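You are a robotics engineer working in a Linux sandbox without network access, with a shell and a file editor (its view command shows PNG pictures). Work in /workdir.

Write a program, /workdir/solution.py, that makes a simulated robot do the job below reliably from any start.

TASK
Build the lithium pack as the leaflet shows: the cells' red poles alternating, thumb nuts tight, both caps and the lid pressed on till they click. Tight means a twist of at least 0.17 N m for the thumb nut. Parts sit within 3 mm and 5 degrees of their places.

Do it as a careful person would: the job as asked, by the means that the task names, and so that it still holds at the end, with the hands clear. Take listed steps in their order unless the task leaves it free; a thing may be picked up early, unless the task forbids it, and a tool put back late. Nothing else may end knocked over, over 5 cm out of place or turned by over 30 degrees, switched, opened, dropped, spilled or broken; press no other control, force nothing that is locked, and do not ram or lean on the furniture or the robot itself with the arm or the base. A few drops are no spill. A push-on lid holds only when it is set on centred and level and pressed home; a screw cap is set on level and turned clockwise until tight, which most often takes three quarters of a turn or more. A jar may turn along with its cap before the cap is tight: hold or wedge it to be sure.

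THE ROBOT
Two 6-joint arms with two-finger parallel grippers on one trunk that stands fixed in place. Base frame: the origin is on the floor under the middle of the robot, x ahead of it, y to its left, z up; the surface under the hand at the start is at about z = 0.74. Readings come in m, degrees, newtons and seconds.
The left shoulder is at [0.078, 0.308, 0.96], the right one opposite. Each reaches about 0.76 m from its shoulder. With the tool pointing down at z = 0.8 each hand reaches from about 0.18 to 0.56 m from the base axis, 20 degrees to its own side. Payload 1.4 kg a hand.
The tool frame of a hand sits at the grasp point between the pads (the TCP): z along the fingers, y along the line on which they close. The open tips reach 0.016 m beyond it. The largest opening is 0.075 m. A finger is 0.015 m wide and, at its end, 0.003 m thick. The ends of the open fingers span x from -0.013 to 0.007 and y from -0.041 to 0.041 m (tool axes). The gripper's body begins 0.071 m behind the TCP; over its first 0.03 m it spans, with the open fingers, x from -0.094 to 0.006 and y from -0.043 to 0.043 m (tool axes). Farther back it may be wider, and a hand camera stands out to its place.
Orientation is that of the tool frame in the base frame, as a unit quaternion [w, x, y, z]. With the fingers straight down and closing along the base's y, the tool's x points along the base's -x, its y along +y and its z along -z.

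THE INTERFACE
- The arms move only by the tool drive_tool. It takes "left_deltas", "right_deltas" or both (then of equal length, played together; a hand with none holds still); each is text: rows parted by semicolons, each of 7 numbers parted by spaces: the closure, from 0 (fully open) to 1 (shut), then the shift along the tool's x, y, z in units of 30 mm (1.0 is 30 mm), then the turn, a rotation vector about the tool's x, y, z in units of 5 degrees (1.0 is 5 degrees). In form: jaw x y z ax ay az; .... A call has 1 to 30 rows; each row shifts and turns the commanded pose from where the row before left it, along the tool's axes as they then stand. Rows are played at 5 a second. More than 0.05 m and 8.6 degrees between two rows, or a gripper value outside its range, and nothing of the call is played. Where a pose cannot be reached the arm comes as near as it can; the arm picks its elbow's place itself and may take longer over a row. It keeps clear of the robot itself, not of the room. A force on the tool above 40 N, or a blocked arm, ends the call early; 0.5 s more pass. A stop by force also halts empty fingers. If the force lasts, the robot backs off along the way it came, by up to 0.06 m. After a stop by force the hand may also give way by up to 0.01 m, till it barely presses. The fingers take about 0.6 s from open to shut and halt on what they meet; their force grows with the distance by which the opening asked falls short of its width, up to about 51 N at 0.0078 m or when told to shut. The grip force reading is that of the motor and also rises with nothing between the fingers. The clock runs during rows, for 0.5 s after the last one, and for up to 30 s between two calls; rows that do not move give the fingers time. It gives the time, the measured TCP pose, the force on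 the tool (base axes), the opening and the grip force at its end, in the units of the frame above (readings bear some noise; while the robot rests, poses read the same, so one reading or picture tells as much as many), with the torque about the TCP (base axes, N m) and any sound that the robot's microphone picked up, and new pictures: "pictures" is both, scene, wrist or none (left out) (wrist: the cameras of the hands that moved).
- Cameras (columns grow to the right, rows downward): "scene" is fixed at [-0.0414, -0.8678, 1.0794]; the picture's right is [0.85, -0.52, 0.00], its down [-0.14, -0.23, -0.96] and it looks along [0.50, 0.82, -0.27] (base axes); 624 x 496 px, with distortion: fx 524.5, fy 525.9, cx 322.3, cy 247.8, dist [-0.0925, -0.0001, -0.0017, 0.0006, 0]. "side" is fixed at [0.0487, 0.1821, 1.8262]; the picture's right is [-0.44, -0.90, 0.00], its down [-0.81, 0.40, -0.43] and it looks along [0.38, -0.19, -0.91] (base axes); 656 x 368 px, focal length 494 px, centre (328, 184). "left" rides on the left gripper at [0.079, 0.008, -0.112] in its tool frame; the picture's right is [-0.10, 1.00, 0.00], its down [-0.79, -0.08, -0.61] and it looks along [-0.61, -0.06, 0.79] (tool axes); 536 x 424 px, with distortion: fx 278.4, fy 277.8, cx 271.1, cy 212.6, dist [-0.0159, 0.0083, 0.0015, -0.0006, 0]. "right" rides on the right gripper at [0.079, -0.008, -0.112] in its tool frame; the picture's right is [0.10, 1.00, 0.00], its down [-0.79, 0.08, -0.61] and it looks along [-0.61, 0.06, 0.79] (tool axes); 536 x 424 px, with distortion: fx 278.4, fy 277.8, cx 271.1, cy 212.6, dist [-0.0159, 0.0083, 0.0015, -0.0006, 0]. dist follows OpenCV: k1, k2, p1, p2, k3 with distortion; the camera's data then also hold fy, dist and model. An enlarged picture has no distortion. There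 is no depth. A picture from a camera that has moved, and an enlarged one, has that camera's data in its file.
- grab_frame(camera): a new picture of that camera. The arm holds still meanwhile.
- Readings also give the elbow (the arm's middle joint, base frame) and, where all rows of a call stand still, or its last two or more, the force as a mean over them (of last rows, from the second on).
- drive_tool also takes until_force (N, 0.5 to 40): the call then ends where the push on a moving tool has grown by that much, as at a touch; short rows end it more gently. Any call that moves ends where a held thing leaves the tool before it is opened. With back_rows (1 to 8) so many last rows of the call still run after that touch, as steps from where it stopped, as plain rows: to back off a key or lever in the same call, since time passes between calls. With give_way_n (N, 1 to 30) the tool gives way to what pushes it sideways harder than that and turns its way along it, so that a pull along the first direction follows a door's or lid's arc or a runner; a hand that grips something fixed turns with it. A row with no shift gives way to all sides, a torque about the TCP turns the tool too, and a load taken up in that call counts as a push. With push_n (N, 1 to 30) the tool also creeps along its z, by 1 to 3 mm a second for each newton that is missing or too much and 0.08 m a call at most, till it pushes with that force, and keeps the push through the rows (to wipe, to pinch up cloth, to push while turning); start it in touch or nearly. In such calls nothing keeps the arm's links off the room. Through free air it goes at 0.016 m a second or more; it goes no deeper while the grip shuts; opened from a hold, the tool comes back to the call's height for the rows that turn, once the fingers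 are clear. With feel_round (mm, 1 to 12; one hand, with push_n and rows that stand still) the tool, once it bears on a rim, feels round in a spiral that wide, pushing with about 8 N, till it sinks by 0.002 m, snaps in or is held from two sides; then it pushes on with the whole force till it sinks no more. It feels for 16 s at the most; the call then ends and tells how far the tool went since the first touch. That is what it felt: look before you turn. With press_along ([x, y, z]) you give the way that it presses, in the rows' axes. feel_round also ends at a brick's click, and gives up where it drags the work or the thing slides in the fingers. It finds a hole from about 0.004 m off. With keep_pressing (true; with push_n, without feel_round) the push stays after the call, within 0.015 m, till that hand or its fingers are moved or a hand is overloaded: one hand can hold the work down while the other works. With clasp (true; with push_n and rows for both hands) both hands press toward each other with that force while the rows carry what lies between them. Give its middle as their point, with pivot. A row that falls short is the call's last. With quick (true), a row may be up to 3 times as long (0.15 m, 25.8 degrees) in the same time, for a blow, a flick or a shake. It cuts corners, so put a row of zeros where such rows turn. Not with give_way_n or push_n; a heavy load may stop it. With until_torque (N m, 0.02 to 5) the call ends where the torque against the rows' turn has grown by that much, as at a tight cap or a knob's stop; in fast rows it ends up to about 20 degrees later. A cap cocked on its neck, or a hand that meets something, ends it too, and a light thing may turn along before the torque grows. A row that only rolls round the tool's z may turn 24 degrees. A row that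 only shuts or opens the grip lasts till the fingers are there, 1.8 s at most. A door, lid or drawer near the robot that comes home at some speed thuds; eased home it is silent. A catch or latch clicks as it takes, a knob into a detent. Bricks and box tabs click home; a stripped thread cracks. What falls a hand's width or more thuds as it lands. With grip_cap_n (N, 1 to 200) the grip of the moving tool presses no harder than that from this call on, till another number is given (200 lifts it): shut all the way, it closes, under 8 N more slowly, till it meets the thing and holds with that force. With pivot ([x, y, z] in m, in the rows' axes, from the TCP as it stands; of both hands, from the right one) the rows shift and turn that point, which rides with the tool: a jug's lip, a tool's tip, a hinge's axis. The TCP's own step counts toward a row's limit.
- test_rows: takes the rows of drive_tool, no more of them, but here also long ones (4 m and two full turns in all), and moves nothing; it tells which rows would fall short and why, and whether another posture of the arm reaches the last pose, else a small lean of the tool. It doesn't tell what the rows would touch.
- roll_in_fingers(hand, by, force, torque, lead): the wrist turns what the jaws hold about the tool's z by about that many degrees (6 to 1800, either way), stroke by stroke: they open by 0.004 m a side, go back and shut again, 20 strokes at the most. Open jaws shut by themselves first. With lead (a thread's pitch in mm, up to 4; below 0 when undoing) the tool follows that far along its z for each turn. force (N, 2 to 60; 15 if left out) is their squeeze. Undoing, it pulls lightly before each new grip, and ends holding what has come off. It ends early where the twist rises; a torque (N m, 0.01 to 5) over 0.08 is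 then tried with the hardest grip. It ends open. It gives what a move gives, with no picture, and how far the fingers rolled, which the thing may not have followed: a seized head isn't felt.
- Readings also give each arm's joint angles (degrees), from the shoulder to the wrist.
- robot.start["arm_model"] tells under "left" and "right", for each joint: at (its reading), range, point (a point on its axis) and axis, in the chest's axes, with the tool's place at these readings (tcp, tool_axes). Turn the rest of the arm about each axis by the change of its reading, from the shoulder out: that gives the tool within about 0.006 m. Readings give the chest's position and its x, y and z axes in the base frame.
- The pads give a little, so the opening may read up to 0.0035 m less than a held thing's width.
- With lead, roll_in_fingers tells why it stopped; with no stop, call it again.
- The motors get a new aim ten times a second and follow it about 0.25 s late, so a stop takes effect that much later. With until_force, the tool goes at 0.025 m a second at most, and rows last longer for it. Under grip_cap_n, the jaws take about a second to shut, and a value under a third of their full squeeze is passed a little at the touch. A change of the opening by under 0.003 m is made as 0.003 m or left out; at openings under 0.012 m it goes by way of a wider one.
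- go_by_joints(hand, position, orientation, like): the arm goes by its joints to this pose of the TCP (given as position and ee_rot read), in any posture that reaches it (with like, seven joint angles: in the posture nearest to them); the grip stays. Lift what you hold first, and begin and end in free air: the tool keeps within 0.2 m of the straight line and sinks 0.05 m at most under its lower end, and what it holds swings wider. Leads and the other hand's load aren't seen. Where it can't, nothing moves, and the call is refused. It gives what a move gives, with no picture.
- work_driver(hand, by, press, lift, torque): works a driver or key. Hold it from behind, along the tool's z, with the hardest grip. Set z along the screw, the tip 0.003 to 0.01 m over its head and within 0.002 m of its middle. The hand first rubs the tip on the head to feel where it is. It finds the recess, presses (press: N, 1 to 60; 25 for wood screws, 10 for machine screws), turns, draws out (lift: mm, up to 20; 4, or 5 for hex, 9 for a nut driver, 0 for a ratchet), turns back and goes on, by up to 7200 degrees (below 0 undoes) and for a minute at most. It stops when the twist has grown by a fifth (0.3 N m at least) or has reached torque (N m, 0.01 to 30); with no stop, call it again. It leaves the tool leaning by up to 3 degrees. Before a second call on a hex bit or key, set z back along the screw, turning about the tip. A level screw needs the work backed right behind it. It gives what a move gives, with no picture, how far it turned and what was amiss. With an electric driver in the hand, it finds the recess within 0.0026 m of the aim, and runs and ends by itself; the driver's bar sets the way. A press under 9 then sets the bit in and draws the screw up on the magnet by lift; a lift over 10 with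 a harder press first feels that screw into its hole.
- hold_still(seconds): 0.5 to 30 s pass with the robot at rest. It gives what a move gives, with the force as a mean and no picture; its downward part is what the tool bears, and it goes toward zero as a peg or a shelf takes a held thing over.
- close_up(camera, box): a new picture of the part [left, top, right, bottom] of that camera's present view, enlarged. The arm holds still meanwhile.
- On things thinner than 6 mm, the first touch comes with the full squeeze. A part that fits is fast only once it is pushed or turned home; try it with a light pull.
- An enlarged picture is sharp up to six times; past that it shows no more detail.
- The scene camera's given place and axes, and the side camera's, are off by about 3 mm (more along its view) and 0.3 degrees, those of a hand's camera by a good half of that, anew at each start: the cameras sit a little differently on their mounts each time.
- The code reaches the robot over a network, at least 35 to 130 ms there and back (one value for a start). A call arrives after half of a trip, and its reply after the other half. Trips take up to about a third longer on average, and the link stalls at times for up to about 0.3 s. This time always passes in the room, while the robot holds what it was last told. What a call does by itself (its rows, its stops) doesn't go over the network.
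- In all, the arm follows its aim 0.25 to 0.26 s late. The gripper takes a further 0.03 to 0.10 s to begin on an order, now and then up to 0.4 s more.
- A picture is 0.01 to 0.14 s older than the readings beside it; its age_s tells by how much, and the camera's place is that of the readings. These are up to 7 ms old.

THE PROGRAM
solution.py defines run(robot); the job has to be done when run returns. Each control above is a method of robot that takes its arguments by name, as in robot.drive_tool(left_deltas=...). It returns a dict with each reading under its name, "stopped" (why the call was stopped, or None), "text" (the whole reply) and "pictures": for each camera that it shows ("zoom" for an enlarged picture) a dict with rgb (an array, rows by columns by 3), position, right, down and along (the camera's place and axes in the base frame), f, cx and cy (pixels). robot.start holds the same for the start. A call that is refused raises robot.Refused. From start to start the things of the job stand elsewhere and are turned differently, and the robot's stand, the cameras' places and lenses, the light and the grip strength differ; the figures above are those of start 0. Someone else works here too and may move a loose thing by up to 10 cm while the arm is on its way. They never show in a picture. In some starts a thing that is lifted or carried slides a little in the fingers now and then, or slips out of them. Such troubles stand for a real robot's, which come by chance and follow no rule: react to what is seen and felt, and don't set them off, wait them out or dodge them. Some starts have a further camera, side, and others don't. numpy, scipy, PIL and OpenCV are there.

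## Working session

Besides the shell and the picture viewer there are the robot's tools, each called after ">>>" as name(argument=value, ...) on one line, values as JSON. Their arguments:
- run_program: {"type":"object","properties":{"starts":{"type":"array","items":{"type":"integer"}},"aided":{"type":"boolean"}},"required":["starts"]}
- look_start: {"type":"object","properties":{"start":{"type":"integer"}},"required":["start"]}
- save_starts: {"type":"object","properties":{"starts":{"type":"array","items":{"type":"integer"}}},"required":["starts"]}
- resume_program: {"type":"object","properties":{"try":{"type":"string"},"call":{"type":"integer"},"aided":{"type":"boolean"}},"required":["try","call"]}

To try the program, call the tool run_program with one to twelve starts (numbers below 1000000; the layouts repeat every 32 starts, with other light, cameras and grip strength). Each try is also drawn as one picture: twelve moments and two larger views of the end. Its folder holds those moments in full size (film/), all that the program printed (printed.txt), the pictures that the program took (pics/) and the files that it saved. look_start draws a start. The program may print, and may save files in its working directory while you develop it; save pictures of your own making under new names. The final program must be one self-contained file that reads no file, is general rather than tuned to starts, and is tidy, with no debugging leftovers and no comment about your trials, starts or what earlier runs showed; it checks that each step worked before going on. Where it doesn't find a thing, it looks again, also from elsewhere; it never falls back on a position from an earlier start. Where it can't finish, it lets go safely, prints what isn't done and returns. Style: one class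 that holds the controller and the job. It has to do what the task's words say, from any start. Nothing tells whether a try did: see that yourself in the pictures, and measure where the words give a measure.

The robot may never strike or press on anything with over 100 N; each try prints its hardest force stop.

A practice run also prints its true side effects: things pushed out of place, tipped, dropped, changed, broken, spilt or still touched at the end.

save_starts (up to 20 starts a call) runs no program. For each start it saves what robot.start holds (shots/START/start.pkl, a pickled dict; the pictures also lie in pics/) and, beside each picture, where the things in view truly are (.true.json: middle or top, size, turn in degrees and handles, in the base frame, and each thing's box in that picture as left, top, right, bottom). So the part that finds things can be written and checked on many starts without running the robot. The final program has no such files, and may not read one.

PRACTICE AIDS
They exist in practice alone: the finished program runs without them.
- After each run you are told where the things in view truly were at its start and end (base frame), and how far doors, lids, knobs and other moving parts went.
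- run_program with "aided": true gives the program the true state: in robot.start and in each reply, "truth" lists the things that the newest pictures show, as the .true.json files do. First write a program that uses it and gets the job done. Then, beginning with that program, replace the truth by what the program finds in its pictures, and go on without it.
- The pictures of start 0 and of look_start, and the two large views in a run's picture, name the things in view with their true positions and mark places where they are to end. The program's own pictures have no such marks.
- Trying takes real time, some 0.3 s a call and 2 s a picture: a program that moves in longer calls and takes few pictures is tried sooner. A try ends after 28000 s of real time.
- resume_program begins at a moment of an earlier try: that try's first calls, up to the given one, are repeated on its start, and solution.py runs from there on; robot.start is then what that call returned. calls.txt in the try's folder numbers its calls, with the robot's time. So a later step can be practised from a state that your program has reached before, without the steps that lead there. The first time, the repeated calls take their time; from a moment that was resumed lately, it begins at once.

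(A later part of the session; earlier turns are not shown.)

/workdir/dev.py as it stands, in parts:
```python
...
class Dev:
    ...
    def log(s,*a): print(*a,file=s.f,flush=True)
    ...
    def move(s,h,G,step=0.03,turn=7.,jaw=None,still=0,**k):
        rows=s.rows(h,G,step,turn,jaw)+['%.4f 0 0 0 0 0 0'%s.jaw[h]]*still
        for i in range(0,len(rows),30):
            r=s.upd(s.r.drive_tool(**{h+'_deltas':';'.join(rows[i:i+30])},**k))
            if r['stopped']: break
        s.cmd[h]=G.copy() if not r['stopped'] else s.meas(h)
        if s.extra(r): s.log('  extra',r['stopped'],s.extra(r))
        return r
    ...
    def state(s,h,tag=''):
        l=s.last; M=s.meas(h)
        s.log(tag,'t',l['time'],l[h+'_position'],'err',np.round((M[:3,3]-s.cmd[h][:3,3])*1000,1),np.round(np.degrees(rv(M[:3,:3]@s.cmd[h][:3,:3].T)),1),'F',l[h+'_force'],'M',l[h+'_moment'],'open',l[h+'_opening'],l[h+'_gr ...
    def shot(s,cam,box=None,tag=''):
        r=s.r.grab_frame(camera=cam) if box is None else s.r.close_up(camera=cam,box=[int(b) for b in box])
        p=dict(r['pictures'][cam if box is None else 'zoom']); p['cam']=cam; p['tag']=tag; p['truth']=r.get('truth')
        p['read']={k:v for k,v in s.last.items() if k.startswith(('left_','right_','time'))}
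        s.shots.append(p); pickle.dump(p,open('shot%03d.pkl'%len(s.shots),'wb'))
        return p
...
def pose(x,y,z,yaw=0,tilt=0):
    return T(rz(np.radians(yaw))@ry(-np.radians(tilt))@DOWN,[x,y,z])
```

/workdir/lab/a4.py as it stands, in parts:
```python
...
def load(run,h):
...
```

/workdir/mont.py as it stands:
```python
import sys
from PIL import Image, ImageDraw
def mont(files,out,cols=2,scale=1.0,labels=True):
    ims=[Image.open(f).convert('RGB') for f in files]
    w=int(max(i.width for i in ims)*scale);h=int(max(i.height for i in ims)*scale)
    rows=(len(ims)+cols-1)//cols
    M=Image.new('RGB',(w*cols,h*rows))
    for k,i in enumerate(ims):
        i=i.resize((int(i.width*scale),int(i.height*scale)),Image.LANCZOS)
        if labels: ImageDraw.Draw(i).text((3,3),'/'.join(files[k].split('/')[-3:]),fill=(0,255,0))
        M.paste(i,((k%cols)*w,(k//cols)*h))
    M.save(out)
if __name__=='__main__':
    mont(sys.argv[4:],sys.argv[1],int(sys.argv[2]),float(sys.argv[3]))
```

```bash
cd /workdir; cat lab/fit0.py lab/a4.py
```

```text
from geo0 import *
import json,os
np.set_printoptions(precision=2,suppress=True,linewidth=170)
PAINTS=['table','blue','red','dark','yellow','brass','copper','orange','white','green']
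ALIAS={'steel':'white','vent':'dark','hole':'table','grip':'dark'}
def feat(c):
    l=np.log(c+0.08); return np.stack([l[...,0]-l[...,1],l[...,2]-l[...,1],l.max(-1)],-1)
G={'table':((0.01,0,-.05),(.04,.05,.3)),'blue':((-.35,.5,-.2),(.15,.15,.4)),'red':((.8,.05,-.1),(.25,.12,.4)),'dark':((-.02,.11,-1),(.06,.08,.35)),'yellow':((.11,-.58,-.2),(.04,.15,.3)),
'brass':((.2,-.48,-.25),(.05,.15,.35)),'copper':((.35,-.16,-.25),(.12,.07,.35)),'orange':((.58,-.36,-.1),(.12,.1,.35)),'white':((-.03,.1,.1),(.04,.04,.25)),'green':((-.5,-.05,-.6),(.25,.12,.4))}
MU=np.array([G[p][0] for p in PAINTS]); COV=np.array([np.diag(np.square(G[p][1])) for p in PAINTS])
if os.path.exists('colours.pkl'): MU,COV=pickle.load(open('colours.pkl','rb'))
def post(f):
    d=f[...,None,:]-MU; m=np.einsum('...ki,kij,...kj->...k',d,np.linalg.inv(COV),d)
    p=(1+m/5)**-4/np.sqrt(np.linalg.det(COV)); return p/(p.sum(-1,keepdims=True)+1.0)
g=(np.arange(64)+.5)/64; g=np.exp(np.log(.08)+g*np.log(2.2/.08))-.08
LUT=post(feat(np.stack(np.meshgrid(g,g,g,indexing='ij'),-1))).reshape(-1,len(PAINTS)).astype(np.float32)
def classify(v,tbl):
    q=np.clip(np.log((np.arange(256)[:,None]/tbl+.08)/.08)/np.log(2.2/.08)*64,0,63).astype(np.int32)
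    c=cv2.GaussianBlur(v.rgb,(0,0),0.7)
    v.idx=q[c[...,0],0]*4096+q[c[...,1],1]*64+q[c[...,2],2]; v.tbl=tbl; v.f32=v.rgb.astype(np.float32)
def tablecolour(v,lab):
    H,W=lab.shape; y,x=np.mgrid[0:H:6,0:W:6]
    d=np.stack([x,y,0*x+1],-1)@np.linalg.inv(v.K).T@v.C[:3,:3].T
    X=v.C[:3,3]+d*((0.74-v.C[2,3])/np.minimum(d[...,2],-1e-3))[...,None]
    px=v.rgb[y,x][(lab[y,x]<0)&(X[...,0]>0.25)&(X[...,0]<0.62)&(abs(X[...,1])<0.5)].astype(float)
    if len(px)<40: return None
    l=np.log(px+5); px=px[(abs(l[:,0]-l[:,1]-.05)<.12)&(abs(l[:,2]-l[:,1]+.12)<.14)]
    if len(px)<40: return None
    return np.median(px[px.sum(1)>=np.percentile(px.sum(1),55)],0)
FING=dict(xa=5.5,ta=2.6,xb=6,tb=6.3,zb=-11,xc=6,tc=22,zc=-58,zt=16,ba=-7,bb=-33,ic=3,ia=0,ib=0)
DIM['grip']=FING
def gripper(w,D=None):
    d=NS(**{**FING,**(D or {})}); S=[]; w=w*500
    for s in(-1,1):
        r=lambda x0,x1,y0,y1,z:rect(x0,x1,s*(w+y0),s*(w+y1),z)
        S+=[loft(r(d.ba,d.xa,d.ia,d.ta,d.zt),r(d.bb,d.xb,d.ib,d.tb,d.zb),'grip'),loft(r(d.bb,d.xb,d.ib,d.tb,d.zb),r(-78,d.xc,d.ic,d.tc,d.zc),'grip'),loft(r(-94,d.xc,0,d.tc+1,d.zc),r(-94,d.xc,0,d.tc+3,-74),'grip')]
    S+=[box(100,2*w+44,-76,-66,'grip',-44),box(100,96,-125,-72,'grip',-46)]
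    return S
def hand(v):
    h=v.raw['cam']
    if h not in('left','right'): return []
    r=v.raw['read']; v.tool=T(q2R(r[h+'_ee_rot']),r[h+'_position']); v.mount=inv(v.tool)@v.C
    return [(gripper(r[h+'_opening']),inv(v.mount))]
def remap(im,u): return cv2.remap(im,u[...,0].astype(np.float32),u[...,1].astype(np.float32),cv2.INTER_LINEAR,borderMode=cv2.BORDER_REPLICATE)
def measure(v,ti,solids,M,lab,near,tab,reach,crease=False,gap=5):
    o=samples(v,solids,M,near,gap); H,W=lab.shape
    if not len(o): return o,np.zeros(0),0
    u=pix(v.K,app(M,o[:,4:7])); n=o[:,7:9]; step=max(1,reach/8); R=int(np.ceil(reach/step))
    cls=np.array([PAINTS.index(ALIAS.get(t[2],t[2])) for t in tab]+[0]); own=np.array([t[0] for t in tab]+[-1]); grip=np.array([t[2]=='grip' for t in tab]+[False])
    def at(im,s):
        w=np.round(u[:,None]+s[None,:,None]*n[:,None]).astype(int); return im[np.clip(w[...,1],0,H-1),np.clip(w[...,0],0,W-1)]
    k=np.array([-4,-3,-2,-1,1,2,3,4]); L=at(lab,(k+.3*np.sign(k))*step); E=cls[L]
    diff=E[:,3]!=E[:,4]; ok=(own[L[:,3]]==ti)|(own[L[:,4]]==ti)
    if solids[0].paint!='grip': ok&=~grip[at(lab,np.array([-1,-.5,.5,1])*(reach+5))].any(1)
    ok&=(u>min(reach,8)+2).all(1)&(u<[W-min(reach,8)-3,H-min(reach,8)-3]).all(1)
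    if not crease: ok&=diff
    o,u,n,E,diff=o[ok],u[ok],n[ok],E[ok],diff[ok]
    if not len(o): return o,np.zeros(0),0
    idx=at(v.idx,np.arange(-R-4,R+5)*step); win=idx[:,np.arange(2*R+1)[:,None]+k+4]
    P=LUT[win,E[:,None,:]]
    inner=np.where(E[:,3]==0,E[:,4],E[:,3])
    P=np.where(E[:,None,:]==0,.5*P+.5*(1-LUT[win,inner[:,None,None]]),P)
    wt=np.array([.15,.25,.3,.3]); a=P[...,:4]@wt; b=P[...,4:]@wt[::-1]
    sc=a*b*(1-.25*(np.arange(-R,R+1)/R)**2); j=sc.argmax(1); good=sc.max(1)>0.25
    d=np.where(diff,(j-R)*step,0.); good|=~diff
    s=np.arange(-4,4.01,.5)*step; tg=np.c_[n[:,1],-n[:,0]]
    c=sum(remap(v.f32,u[:,None]+(d[:,None]+s)[...,None]*n[:,None]+t*tg[:,None]) for t in(-1.5,-.5,.5,1.5))/4
    gr=np.linalg.norm(c[:,2:]-c[:,:-2],axis=2); s=s[1:-1]
    j=(gr*np.exp(-(s/step/2.5)**2/2))[:,1:-1].argmax(1)+1; i=np.arange(len(j))
    for _ in range(2): j=np.clip(j+(gr[i,j+1]>gr[i,j])*1-(gr[i,j-1]>gr[i,j]),1,len(s)-2)
    a,b,c=gr[i,j-1],gr[i,j],gr[i,j+1]; good&=(b>=a)&(b>=c)&(b>np.where(diff,4,5))
    d=d+s[j]+.25*step*(a-c)/np.minimum(a-2*b+c,-1e-6)
    return o[good],(d+(u*n).sum(1))[good],diff.sum()
def resid(v,M,X,n,t):
    Y=app(M,X); r=t-(pix(v.K,Y)*n).sum(1)
    a=n*[v.K[0,0],v.K[1,1]]/Y[:,2:]; a=np.c_[a,-(a*Y[:,:2]).sum(1)/Y[:,2]]
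    return r,a,Y
def slide(v,items,reach):
    lab,near,tab=render(v,items); s=max(1,int(reach/20)); H,W=lab.shape
    cls=np.array([PAINTS.index(ALIAS.get(t[2],t[2])) for t in tab]+[0])[lab[::s,::s]]; g=np.array([t[2]=='grip' for t in tab]+[False])[lab[::s,::s]]
    g=cv2.dilate(g.astype(np.uint8),np.ones((7,7)))>0; R=reach//s; tot=0
    for c in range(1,len(PAINTS)):
        m=((cls==c)&~g).astype(np.float32)
        if m.sum()<5: continue
        P=(LUT[v.idx[::s,::s],c]-.4)*~g
        tot=tot+cv2.matchTemplate(np.pad(P.astype(np.float32),R),m,cv2.TM_CCORR)/np.sqrt(m.sum())
    if np.isscalar(tot): return np.zeros(2)
    y,x=np.unravel_index(tot.argmax(),tot.shape); return np.array([x-R,y-R])*s
def pnp(v,things,C,reaches=(14,10,6,4,3,3),slid=40,sig=(0.015,0.08)):
    h=hand(v); C0=C.copy(); z=v.K[0,0]/278
    mk=lambda:[(s,inv(C)@W) for s,W in things]+h
    if slid:
        d=slide(v,mk(),int(slid*z)); C=C@T(rot([d[1]/v.K[0,0],-d[0]/v.K[0,0],0]))
    for reach in reaches:
        items=mk(); lab,near,tab=render(v,items)
        ms=[measure(v,i,*items[i],lab,near,tab,reach*(z if reach>4 else 1)) for i in range(len(things))]
        for it in range(4):
            A=np.diag([sig[0]**-2]*3+[sig[1]**-2]*3); D=inv(C0)@C; b=-A@np.r_[D[:3,3],rv(D[:3,:3])]; rs=[]
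            for (o,t,n),(s,W) in zip(ms,things):
                if not len(o): continue
                r,a,Y=resid(v,inv(C)@W,o[:,4:7],o[:,7:9],t); Jm=-np.c_[a,np.cross(Y,a)]
                w=1/(1+(r/(reach*z/5))**2)/(reach*z/3)**2*min(1,60/len(r)); A+=Jm.T@(Jm*w[:,None]); b+=Jm.T@(w*r); rs.append(r)
            x=np.linalg.solve(A,b); C=C@T(rot(x[3:]),x[:3])
    rs=np.concatenate(rs) if rs else np.ones(1)
    return C,ms,(abs(rs)<1).sum()/max(1,sum(m[2] for m in ms)),np.median(abs(rs))
from fit0 import *
from scipy.optimize import least_squares
out=pickle.load(open('pnp.pkl','rb')); info=pickle.load(open('info.pkl','rb'))
def load(run,h):
    D=[]; prev=None
    for i,f in enumerate(sorted(glob.glob(f'../runs/{run}/shot*.pkl'))):
        p=pickle.load(open(f,'rb'))
        if p['cam']!=h or p['tag'].startswith('zoom'): continue
        q=np.radians(np.array(p['read'][h+'_joint angles'])[J]); dq=q-prev if prev is not None else 0*q; prev=q
        if (run,i) not in info: continue
        v=view(p); S=np.linalg.inv(info[run,i]*2)
        if np.sqrt(np.trace(S[:3,:3]))>0.01: continue
        D.append(NS(q=q,dq=dq,C=v.C,Ct=out[run,i][0],S=S,tag=p['tag'],F=p['read'][h+'_force']))
    return D
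if __name__=='__main__':
  for run in('006_start2','006_start14','006_start4'):
    st=pickle.load(open(f'../shots/{run.split("start")[1]}/start.pkl','rb'))
    for h in('left','right'):
        A=Arm(st,h); D=load(run,h)
        for d in D:
            F,P,ax=A.fk(d.q,True); d.F=F
            com=[(P[1]+P[2])/2,(P[2]+P[3])/2,P[4],P[5]+0.03*F[:3,2]]; m=[0.9,0.7,0.5,0.9]; first=[1,2,3,5]
            d.tau=np.array([sum(mm*9.81*np.cross(c-P[j],[0,0,-1])@ax[j] for c,mm,f in zip(com,m,first) if f>=j) for j in range(6)])
        def err(x,d,mode):
            dq=x[:6].copy()
            if 's' in mode: dq+=x[12:18]*d.tau
            if 'g' in mode: dq+=x[24:30]*(d.q-A.at)
            if 'b' in mode: dq+=x[30:36]*np.tanh(d.tau/0.1)
            if 'h' in mode: dq+=x[36:42]*np.sign(d.dq)*(d.tag=='full')
            C=A.fk(d.q+dq)@inv(d.F)@d.C@T(rot(x[9:12]),x[6:9])
            if 'B' in mode: C=T(rot(x[21:24]),x[18:21])@C
            E=inv(C)@d.Ct; return np.r_[E[:3,3],rv(E[:3,:3])],C
        Ls=[np.linalg.cholesky(np.linalg.inv(d.S+np.diag([3e-4]*3+[1e-3]*3)**2)).T for d in D]
        for mode in('B','sB','sBg','sBb','sBh'):
            o=least_squares(lambda x:np.concatenate([L@err(x,d,mode)[0] for L,d in zip(Ls,D)]+[x/0.1]),np.zeros(42),loss='soft_l1')
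            E=np.array([err(o.x,d,mode)[0] for d in D]); x=o.x
            tip=E[:,:3]+np.cross(E[:,3:],[0,-.03,0.17])
            print(run[9:],h[0],len(D),'%3s'%mode,'cost %.0f'%o.cost,'deg',np.degrees(1.5*np.median(abs(E[:,3:]),0)),'tip',1.5*np.median(abs(tip),0)*1e3,end=' ')
            k={'B':0,'sB':12,'sBg':24,'sBb':30,'sBh':36}[mode]; print(np.degrees(x[k:k+6]))
            if mode in('B','sB'): print('      off',np.degrees(x[:6]),'base',x[18:21]*1e3,np.degrees(x[21:24]),'mount',x[6:9]*1e3,np.degrees(x[9:12]))
```

View /workdir/start0/pics/000_scene.png

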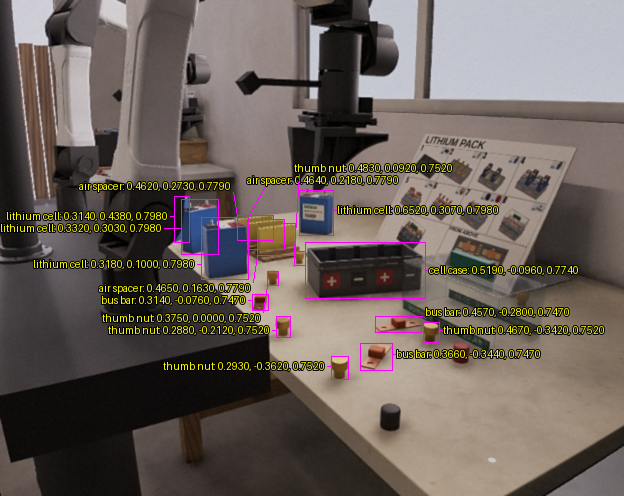

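View /workdir/start0/pics/000_side.png

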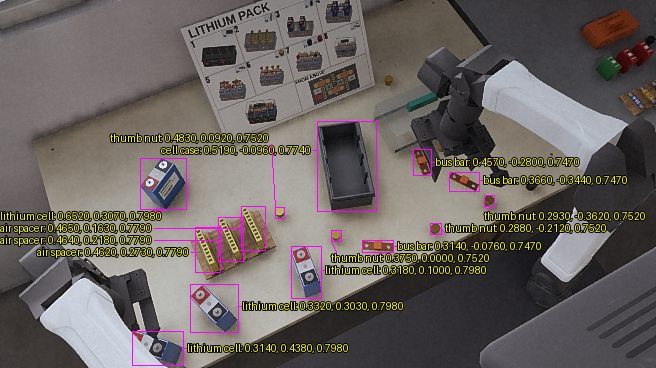

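```bash
cd /workdir; python3 mont.py tmp/m.png 3 0.8 shots/{0,1,2,3,4,5,6,7,8,9,10,11}/pics/000_side.png; cat shots/0/pics/000_scene.true.json | head -c 1500
```

```text
{"time_s": 0.0, "things": [{"name": "cell case", "centre": [0.519, -0.096, 0.774], "size": [0.203, 0.105, 0.068], "yaw": -17.0, "tilt": 0, "foot_top_z": [0.74, 0.808], "box": [305, 242, 425, 298]}, {"name": "lithium cell", "centre": [0.314, 0.438, 0.798], "size": [0.036, 0.08, 0.115], "yaw": 137.0, "tilt": 0, "foot_top_z": [0.74, 0.855], "box": [174, 196, 189, 242]}, {"name": "lithium cell", "centre": [0.318, 0.1, 0.798], "size": [0.036, 0.08, 0.115], "yaw": 85.0, "tilt": 0, "foot_top_z": [0.74, 0.855], "box": [201, 217, 248, 279]}, {"name": "lithium cell", "centre": [0.332, 0.303, 0.798], "size": [0.036, 0.08, 0.115], "yaw": 111.0, "tilt": 0, "foot_top_z": [0.74, 0.855], "box": [181, 199, 218, 254]}, {"name": "lithium cell", "centre": [0.652, 0.307, 0.798], "size": [0.036, 0.08, 0.115], "yaw": -144.0, "tilt": 0, "foot_top_z": [0.74, 0.855], "box": [299, 190, 333, 235]}, {"name": "air spacer", "centre": [0.462, 0.273, 0.779], "size": [0.012, 0.088, 0.062], "yaw": -89.0, "tilt": 0, "foot_top_z": [0.748, 0.81], "box": [237, 215, 273, 240]}, {"name": "air spacer", "centre": [0.464, 0.218, 0.779], "size": [0.012, 0.088, 0.062], "yaw": -89.0, "tilt": 0, "foot_top_z": [0.748, 0.81], "box": [247, 219, 284, 249]}, {"name": "air spacer", "centre": [0.465, 0.163, 0.779], "size": [0.012, 0.088, 0.062], "yaw": -89.0, "tilt": 0, "foot_top_z": [0.748, 0.81], "box": [257, 223, 295, 255]}, {"name": "bus bar", "centre": [0.314, -0.076, 0.747], "size": [0.072, 0.021, 0.014], "yaw": -120.0, "ti
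```

View /workdir/tmp/m.png

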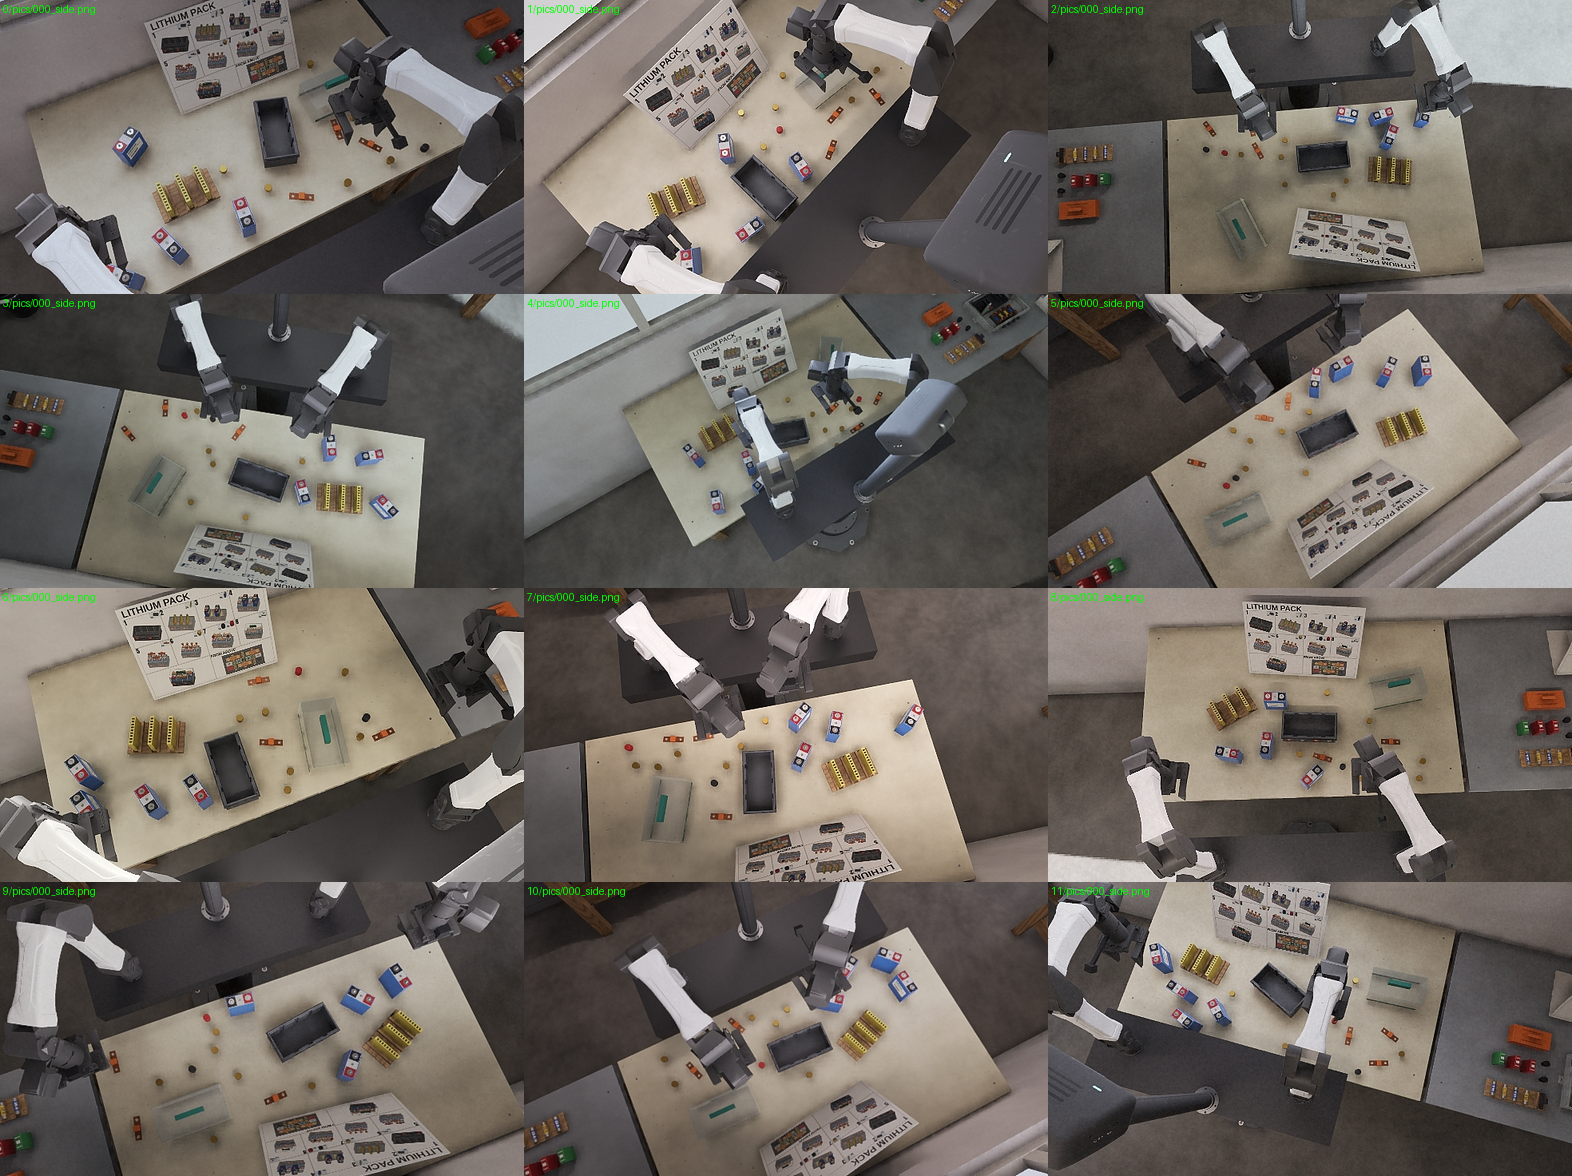

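```bash
cd /workdir
python3 - <<'E'
import json,numpy as np
for k in range(16):
    t=json.load(open(f'shots/{k}/pics/000_scene.true.json'))['things']
    c=t[0]; p=np.array(c['centre'][:2]); a=np.radians(c['yaw']); d=np.array([np.cos(a),np.sin(a)])
    rl=[np.linalg.norm(p+d*s-[0.06,0.3]) for s in(-.075,.075)]; rr=[np.linalg.norm(p+d*s-[0.06,-0.3]) for s in(-.075,.075)]
    print(k,'case',p,c['yaw'],'L',np.round(rl,2),'R',np.round(rr,2),'cells',np.round([np.linalg.norm(np.array(x['centre'][:2])-[0.06,0.3]) for x in t[1:5]],2),'sp',np.round([np.linalg.norm(np.array(x['centre'][:2])-[0.06,0.3]) for x in t[5:8]],2))
E
python3 - <<'E'
import json
for k in (2,14):
  for t in json.load(open(f'/workdir/shots/{k}/pics/000_scene.true.json'))['things']: print(k,t['name'],t['centre'],t['yaw'])
E
```

```text
0 case [ 0.519 -0.096] -17.0 L [0.54 0.68] R [0.45 0.56] cells [0.29 0.33 0.27 0.59] sp [0.4  0.41 0.43]
1 case [0.284 0.125] 180.0 L [0.35 0.23] R [0.52 0.45] cells [0.35 0.17 0.26 0.44] sp [0.44 0.41 0.39]
2 case [0.459 0.048] -89.0 L [0.44 0.52] R [0.58 0.48] cells [0.31 0.35 0.26 0.28] sp [0.49 0.47 0.47]
3 case [0.521 0.017] -100.0 L [0.52 0.57] R [0.61 0.51] cells [0.5  0.3  0.51 0.33] sp [0.48 0.47 0.48]
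4 case [0.34  0.124] 70.0 L [0.35 0.32] R [0.44 0.58] cells [0.44 0.25 0.15 0.27] sp [0.46 0.45 0.45]
5 case [ 0.55  -0.065] 81.0 L [0.65 0.58] R [0.5  0.59] cells [0.42 0.36 0.5  0.43] sp [0.64 0.63 0.63]
6 case [0.389 0.156] 178.0 L [0.43 0.29] R [0.61 0.52] cells [0.53 0.3  0.45 0.33] sp [0.54 0.52 0.5 ]
7 case [ 0.513 -0.045] -8.0 L [0.51 0.64] R [0.46 0.58] cells [0.32 0.45 0.33 0.4 ] sp [0.46 0.47 0.49]
8 case [ 0.548 -0.013] -94.0 L [0.55 0.62] R [0.61 0.53] cells [0.44 0.45 0.62 0.39] sp [0.55 0.58 0.61]
9 case [0.399 0.124] -81.0 L [0.34 0.43] R [0.6 0.5] cells [0.3  0.38 0.33 0.49] sp [0.44 0.46 0.47]
10 case [ 0.39  -0.025] -93.0 L [0.42 0.52] R [0.48 0.38] cells [0.28 0.17 0.31 0.21] sp [0.37 0.4  0.43]
11 case [ 0.404 -0.115] -116.0 L [0.51 0.57] R [0.45 0.33] cells [0.19 0.25 0.34 0.3 ] sp [0.38 0.38 0.39]
12 case [0.463 0.06 ] 131.0 L [0.54 0.4 ] R [0.54 0.55] cells [0.53 0.25 0.26 0.27] sp [0.41 0.42 0.44]
13 case [ 0.531 -0.104] 173.0 L [0.68 0.56] R [0.58 0.45] cells [0.43 0.34 0.4  0.34] sp [0.55 0.55 0.56]
14 case [0.472 0.033] 115.0 L [0.56 0.43] R [0.52 0.55] cells [0.41 0.24 0.31 0.32] sp [0.44 0.45 0.46]
15 case [0.507 0.024] 60.0 L [0.53 0.53] R [0.48 0.62] cells [0.38 0.45 0.34 0.33] sp [0.58 0.56 0.54]
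2 cell case [0.459, 0.048, 0.774] -89.0
2 lithium cell [0.325, 0.456, 0.798] -109.0
2 lithium cell [0.405, 0.311, 0.798] -118.0
2 lithium cell [0.32, 0.29, 0.798] -168.0
2 lithium cell [0.303, 0.156, 0.798] -16.0
2 air spacer [0.542, 0.364, 0.779] -100.0
2 air spacer [0.532, 0.31, 0.779] -100.0
2 air spacer [0.523, 0.256, 0.779] -100.0
2 bus bar [0.405, -0.21, 0.747] 25.0
2 bus bar [0.307, -0.228, 0.747] 3.0
2 bus bar [0.297, -0.401, 0.747] 33.0
2 thumb nut [0.607, 0.076, 0.752] 154.0
2 thumb nut [0.417, -0.276, 0.752] -150.0
2 thumb nut [0.557, 0.13, 0.752] -137.0
2 thumb nut [0.441, -0.117, 0.752] -164.0
2 thumb nut [0.373, -0.098, 0.752] 178.0
14 cell case [0.472, 0.033, 0.774] 115.0
14 lithium cell [0.441, 0.443, 0.798] 0.0
14 lithium cell [0.262, 0.43, 0.798] -146.0
14 lithium cell [0.365, 0.24, 0.798] 62.0
14 lithium cell [0.335, 0.138, 0.798] 162.0
14 air spacer [0.495, 0.328, 0.779] -79.0
14 air spacer [0.505, 0.274, 0.779] -79.0
14 air spacer [0.516, 0.22, 0.779] -79.0
14 bus bar [0.403, -0.347, 0.747] -125.0
14 bus bar [0.341, -0.137, 0.747] -16.0
14 bus bar [0.268, -0.422, 0.747] 83.0
14 thumb nut [0.25, -0.184, 0.752] 144.0
14 thumb nut [0.559, -0.113, 0.752] 85.0
14 thumb nut [0.579, -0.17, 0.752] -9.0
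14 thumb nut [0.393, -0.266, 0.752] 20.0
14 thumb nut [0.434, -0.189, 0.752] -32.0
```

```bash
cd /workdir; cat > solution.py <<'E'
import sys; sys.path.insert(0,'/workdir')
from dev import *
def run(robot):
    d=Dev(robot); h='left'
    c=np.array([0.472,0.033]); a=np.radians(115); e=c+0.096*np.array([np.cos(a),np.sin(a)])
    d.move('right',pose(0.2,-0.52,1.0,-50),step=0.045,turn=8)
    d.move(h,pose(*e,0.93,25),still=2); d.state(h,'above'); d.shot(h)
    d.move(h,pose(*e,0.86,25),jaw=0.3,still=2); d.state(h,'near'); d.shot(h)
    r=d.move(h,pose(*e,0.80,25),step=0.01,until_force=12); d.state(h,'down'); d.shot(h)
    d.move(h,d.cmd[h],jaw=1.,still=3); d.state(h,'grip'); d.shot(h); d.shot('scene'); d.shot('side')
    r=robot.hold_still(seconds=1); d.log(r['text'])
    d.move(h,pose(*e,0.83,25),step=0.01,still=3); d.state(h,'lift'); d.shot(h); d.shot('scene'); 
    r=robot.hold_still(seconds=1); d.log(r['text'])
    d.move(h,pose(e[0]-0.0,e[1]-0.06,0.83,-15),step=0.01,turn=3,still=3); d.state(h,'moved'); d.shot(h); d.shot('scene'); d.shot('side')
    r=d.move(h,pose(e[0]-0.0,e[1]-0.06,0.80,-15),step=0.01,until_force=12); d.state(h,'down'); d.log(r['text'])
    d.move(h,d.cmd[h],jaw=0.3,still=3)
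    d.move(h,pose(e[0]-0.0,e[1]-0.06,0.93,-15)); d.shot(h); d.shot('side')
E
```

```text
(no output)
```

>>> run_program(starts=[14])

```text
start 14: the program ran to its end; ended at 26 s after 25 calls; force stops 0; side effects: none; picture: runs/007_start14/film.png
truly, at the start (base frame, m): cell case middle [0.472, 0.033, 0.774], turned 115.0 degrees; lithium cell middle [0.441, 0.443, 0.798], turned 0.0 degrees; lithium cell middle [0.262, 0.43, 0.798], turned -146.0 degrees; lithium cell middle [0.365, 0.24, 0.798], turned 62.0 degrees; lithium cell middle [0.335, 0.138, 0.798], turned 162.0 degrees; air spacer middle [0.495, 0.328, 0.779], turned -79.0 degrees; air spacer middle [0.505, 0.274, 0.779], turned -79.0 degrees; air spacer middle [0.516, 0.22, 0.779], turned -79.0 degrees; bus bar middle [0.403, -0.347, 0.747], turned -125.0 degrees; bus bar middle [0.341, -0.137, 0.747], turned -16.0 degrees; bus bar middle [0.268, -0.422, 0.747], turned 83.0 degrees; thumb nut middle [0.25, -0.184, 0.752], turned 144.0 degrees; thumb nut middle [0.559, -0.113, 0.752], turned 85.0 degrees; thumb nut middle [0.579, -0.17, 0.752], turned -9.0 degrees; thumb nut middle [0.393, -0.266, 0.752], turned 20.0 degrees; thumb nut middle [0.434, -0.189, 0.752], turned -32.0 degrees
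truly, at the end (base frame, m): cell case middle [0.41, -0.011, 0.774], turned 75.0 degrees; lithium cell middle [0.441, 0.443, 0.798], turned 0.0 degrees; lithium cell middle [0.262, 0.43, 0.798], turned -146.0 degrees; lithium cell middle [0.365, 0.24, 0.798], turned 62.0 degrees; lithium cell middle [0.335, 0.138, 0.798], turned 162.0 degrees; air spacer middle [0.495, 0.328, 0.779], turned -79.0 degrees; air spacer middle [0.505, 0.274, 0.779], turned -79.0 degrees; air spacer middle [0.516, 0.22, 0.779], turned -79.0 degrees; bus bar middle [0.403, -0.347, 0.747], turned -125.0 degrees; bus bar middle [0.341, -0.137, 0.747], turned -16.0 degrees; bus bar middle [0.268, -0.422, 0.747], turned 83.0 degrees; thumb nut middle [0.25, -0.184, 0.752], turned 144.0 degrees; thumb nut middle [0.559, -0.113, 0.752], turned 85.0 degrees; thumb nut middle [0.579, -0.17, 0.752], turned -9.0 degrees; thumb nut middle [0.393, -0.266, 0.752], turned 20.0 degrees; thumb nut middle [0.434, -0.189, 0.752], turned -32.0 degrees
```

```bash
cd /workdir; cut -c1-260 runs/007_start14/log.txt | grep -v -E '^(right_|chest|left_joint|left_elbow|left_ee)' | head -60; ls runs/007_start14/pics; python3 mont.py tmp/m.png 4 0.75 runs/007_start14/pics/*.png
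```

```text
above t 5.2 [0.4314, 0.1205, 0.9312] err [-0.   0.5  1.2] [-0.2 -0.2 -0. ] F [-2.5, 1.1, 0.0] M [-0.02, 0.0, 0.0] open 0.0749 0.0
near t 6.8 [0.4312, 0.1203, 0.862] err [-0.2  0.3  2. ] [-0.2 -0.2 -0. ] F [0.3, -0.9, 1.2] M [0.02, -0.02, 0.01] open 0.0528 0.2
down t 9.8 [0.4312, 0.1188, 0.8031] err [-0.2 -1.2  3.1] [-0.2 -0.3 -0. ] F [-0.4, 0.5, 2.9] M [-0.01, 0.08, -0.05] open 0.0528 0.1
grip t 11.7 [0.4335, 0.1172, 0.8021] err [ 2.1 -2.8  2.1] [-1.1 -0.5  0.1] F [-0.7, 0.3, 0.6] M [-0.33, -0.14, 0.03] open 0.0077 54.4
time: 13.4
left_position: [0.4336, 0.1172, 0.8021]
left_force: [-0.7, 0.7, 0.5]
left_mean force: [-0.92, 0.74, 0.5]
left_moment: [-0.36, -0.15, 0.04]
left_opening: 0.0077
left_gripper_force: 55.1
lift t 15.2 [0.4301, 0.122, 0.8161] err [ -1.3   2.  -13.9] [0.8 0.5 0.2] F [1.9, -1.5, -3.2] M [0.08, -0.01, -0.02] open 0.0077 55.1
time: 16.9
left_position: [0.4301, 0.1221, 0.8162]
left_force: [1.8, -0.4, -3.9]
left_mean force: [1.36, -0.63, -3.96]
left_moment: [0.11, -0.05, -0.02]
left_opening: 0.0077
left_gripper_force: 55.3
moved t 20.9 [0.4347, 0.0669, 0.8199] err [  3.3   6.9 -10.1] [ 2.2 -1.1  0.6] F [-2.3, 2.7, -3.6] M [0.24, -0.2, 0.05] open 0.0077 54.8
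down t 22.9 [0.437, 0.0678, 0.8062] err [5.6 7.8 6.2] [ 0.9 -1.2  0.2] F [0.2, 2.5, 2.7] M [-0.29, -0.1, 0.11] open 0.0077 54.8
time: 22.9
left_position: [0.437, 0.0678, 0.8062]
left_force: [0.2, 2.5, 2.7]
left_moment: [-0.29, -0.1, 0.11]
left_opening: 0.0077
left_gripper_force: 54.8
left joints allow a turn about the tool's z of: [140.0, -100.0]
  extra None ['left hand out of reach, approached as far as the arm can: row 5 (row 5: joint 4 at its end (1 is at the shoulder); short by 0.005 m and 0.0 degrees)']
000_left.json
000_left.png
000_right.json
000_right.png
000_scene.json
000_scene.png
000_side.json
000_side.png
004_left.json
004_left.png
006_left.json
006_left.png
008_left.json
008_left.png
011_left.json
011_left.png
012_scene.json
012_scene.png
013_side.json
013_side.png
016_left.json
016_left.png
017_scene.json
017_scene.png
021_left.json
021_left.png
022_scene.json
022_scene.png
023_side.json
023_side.png
028_left.json
028_left.png
029_side.json
029_side.png
```

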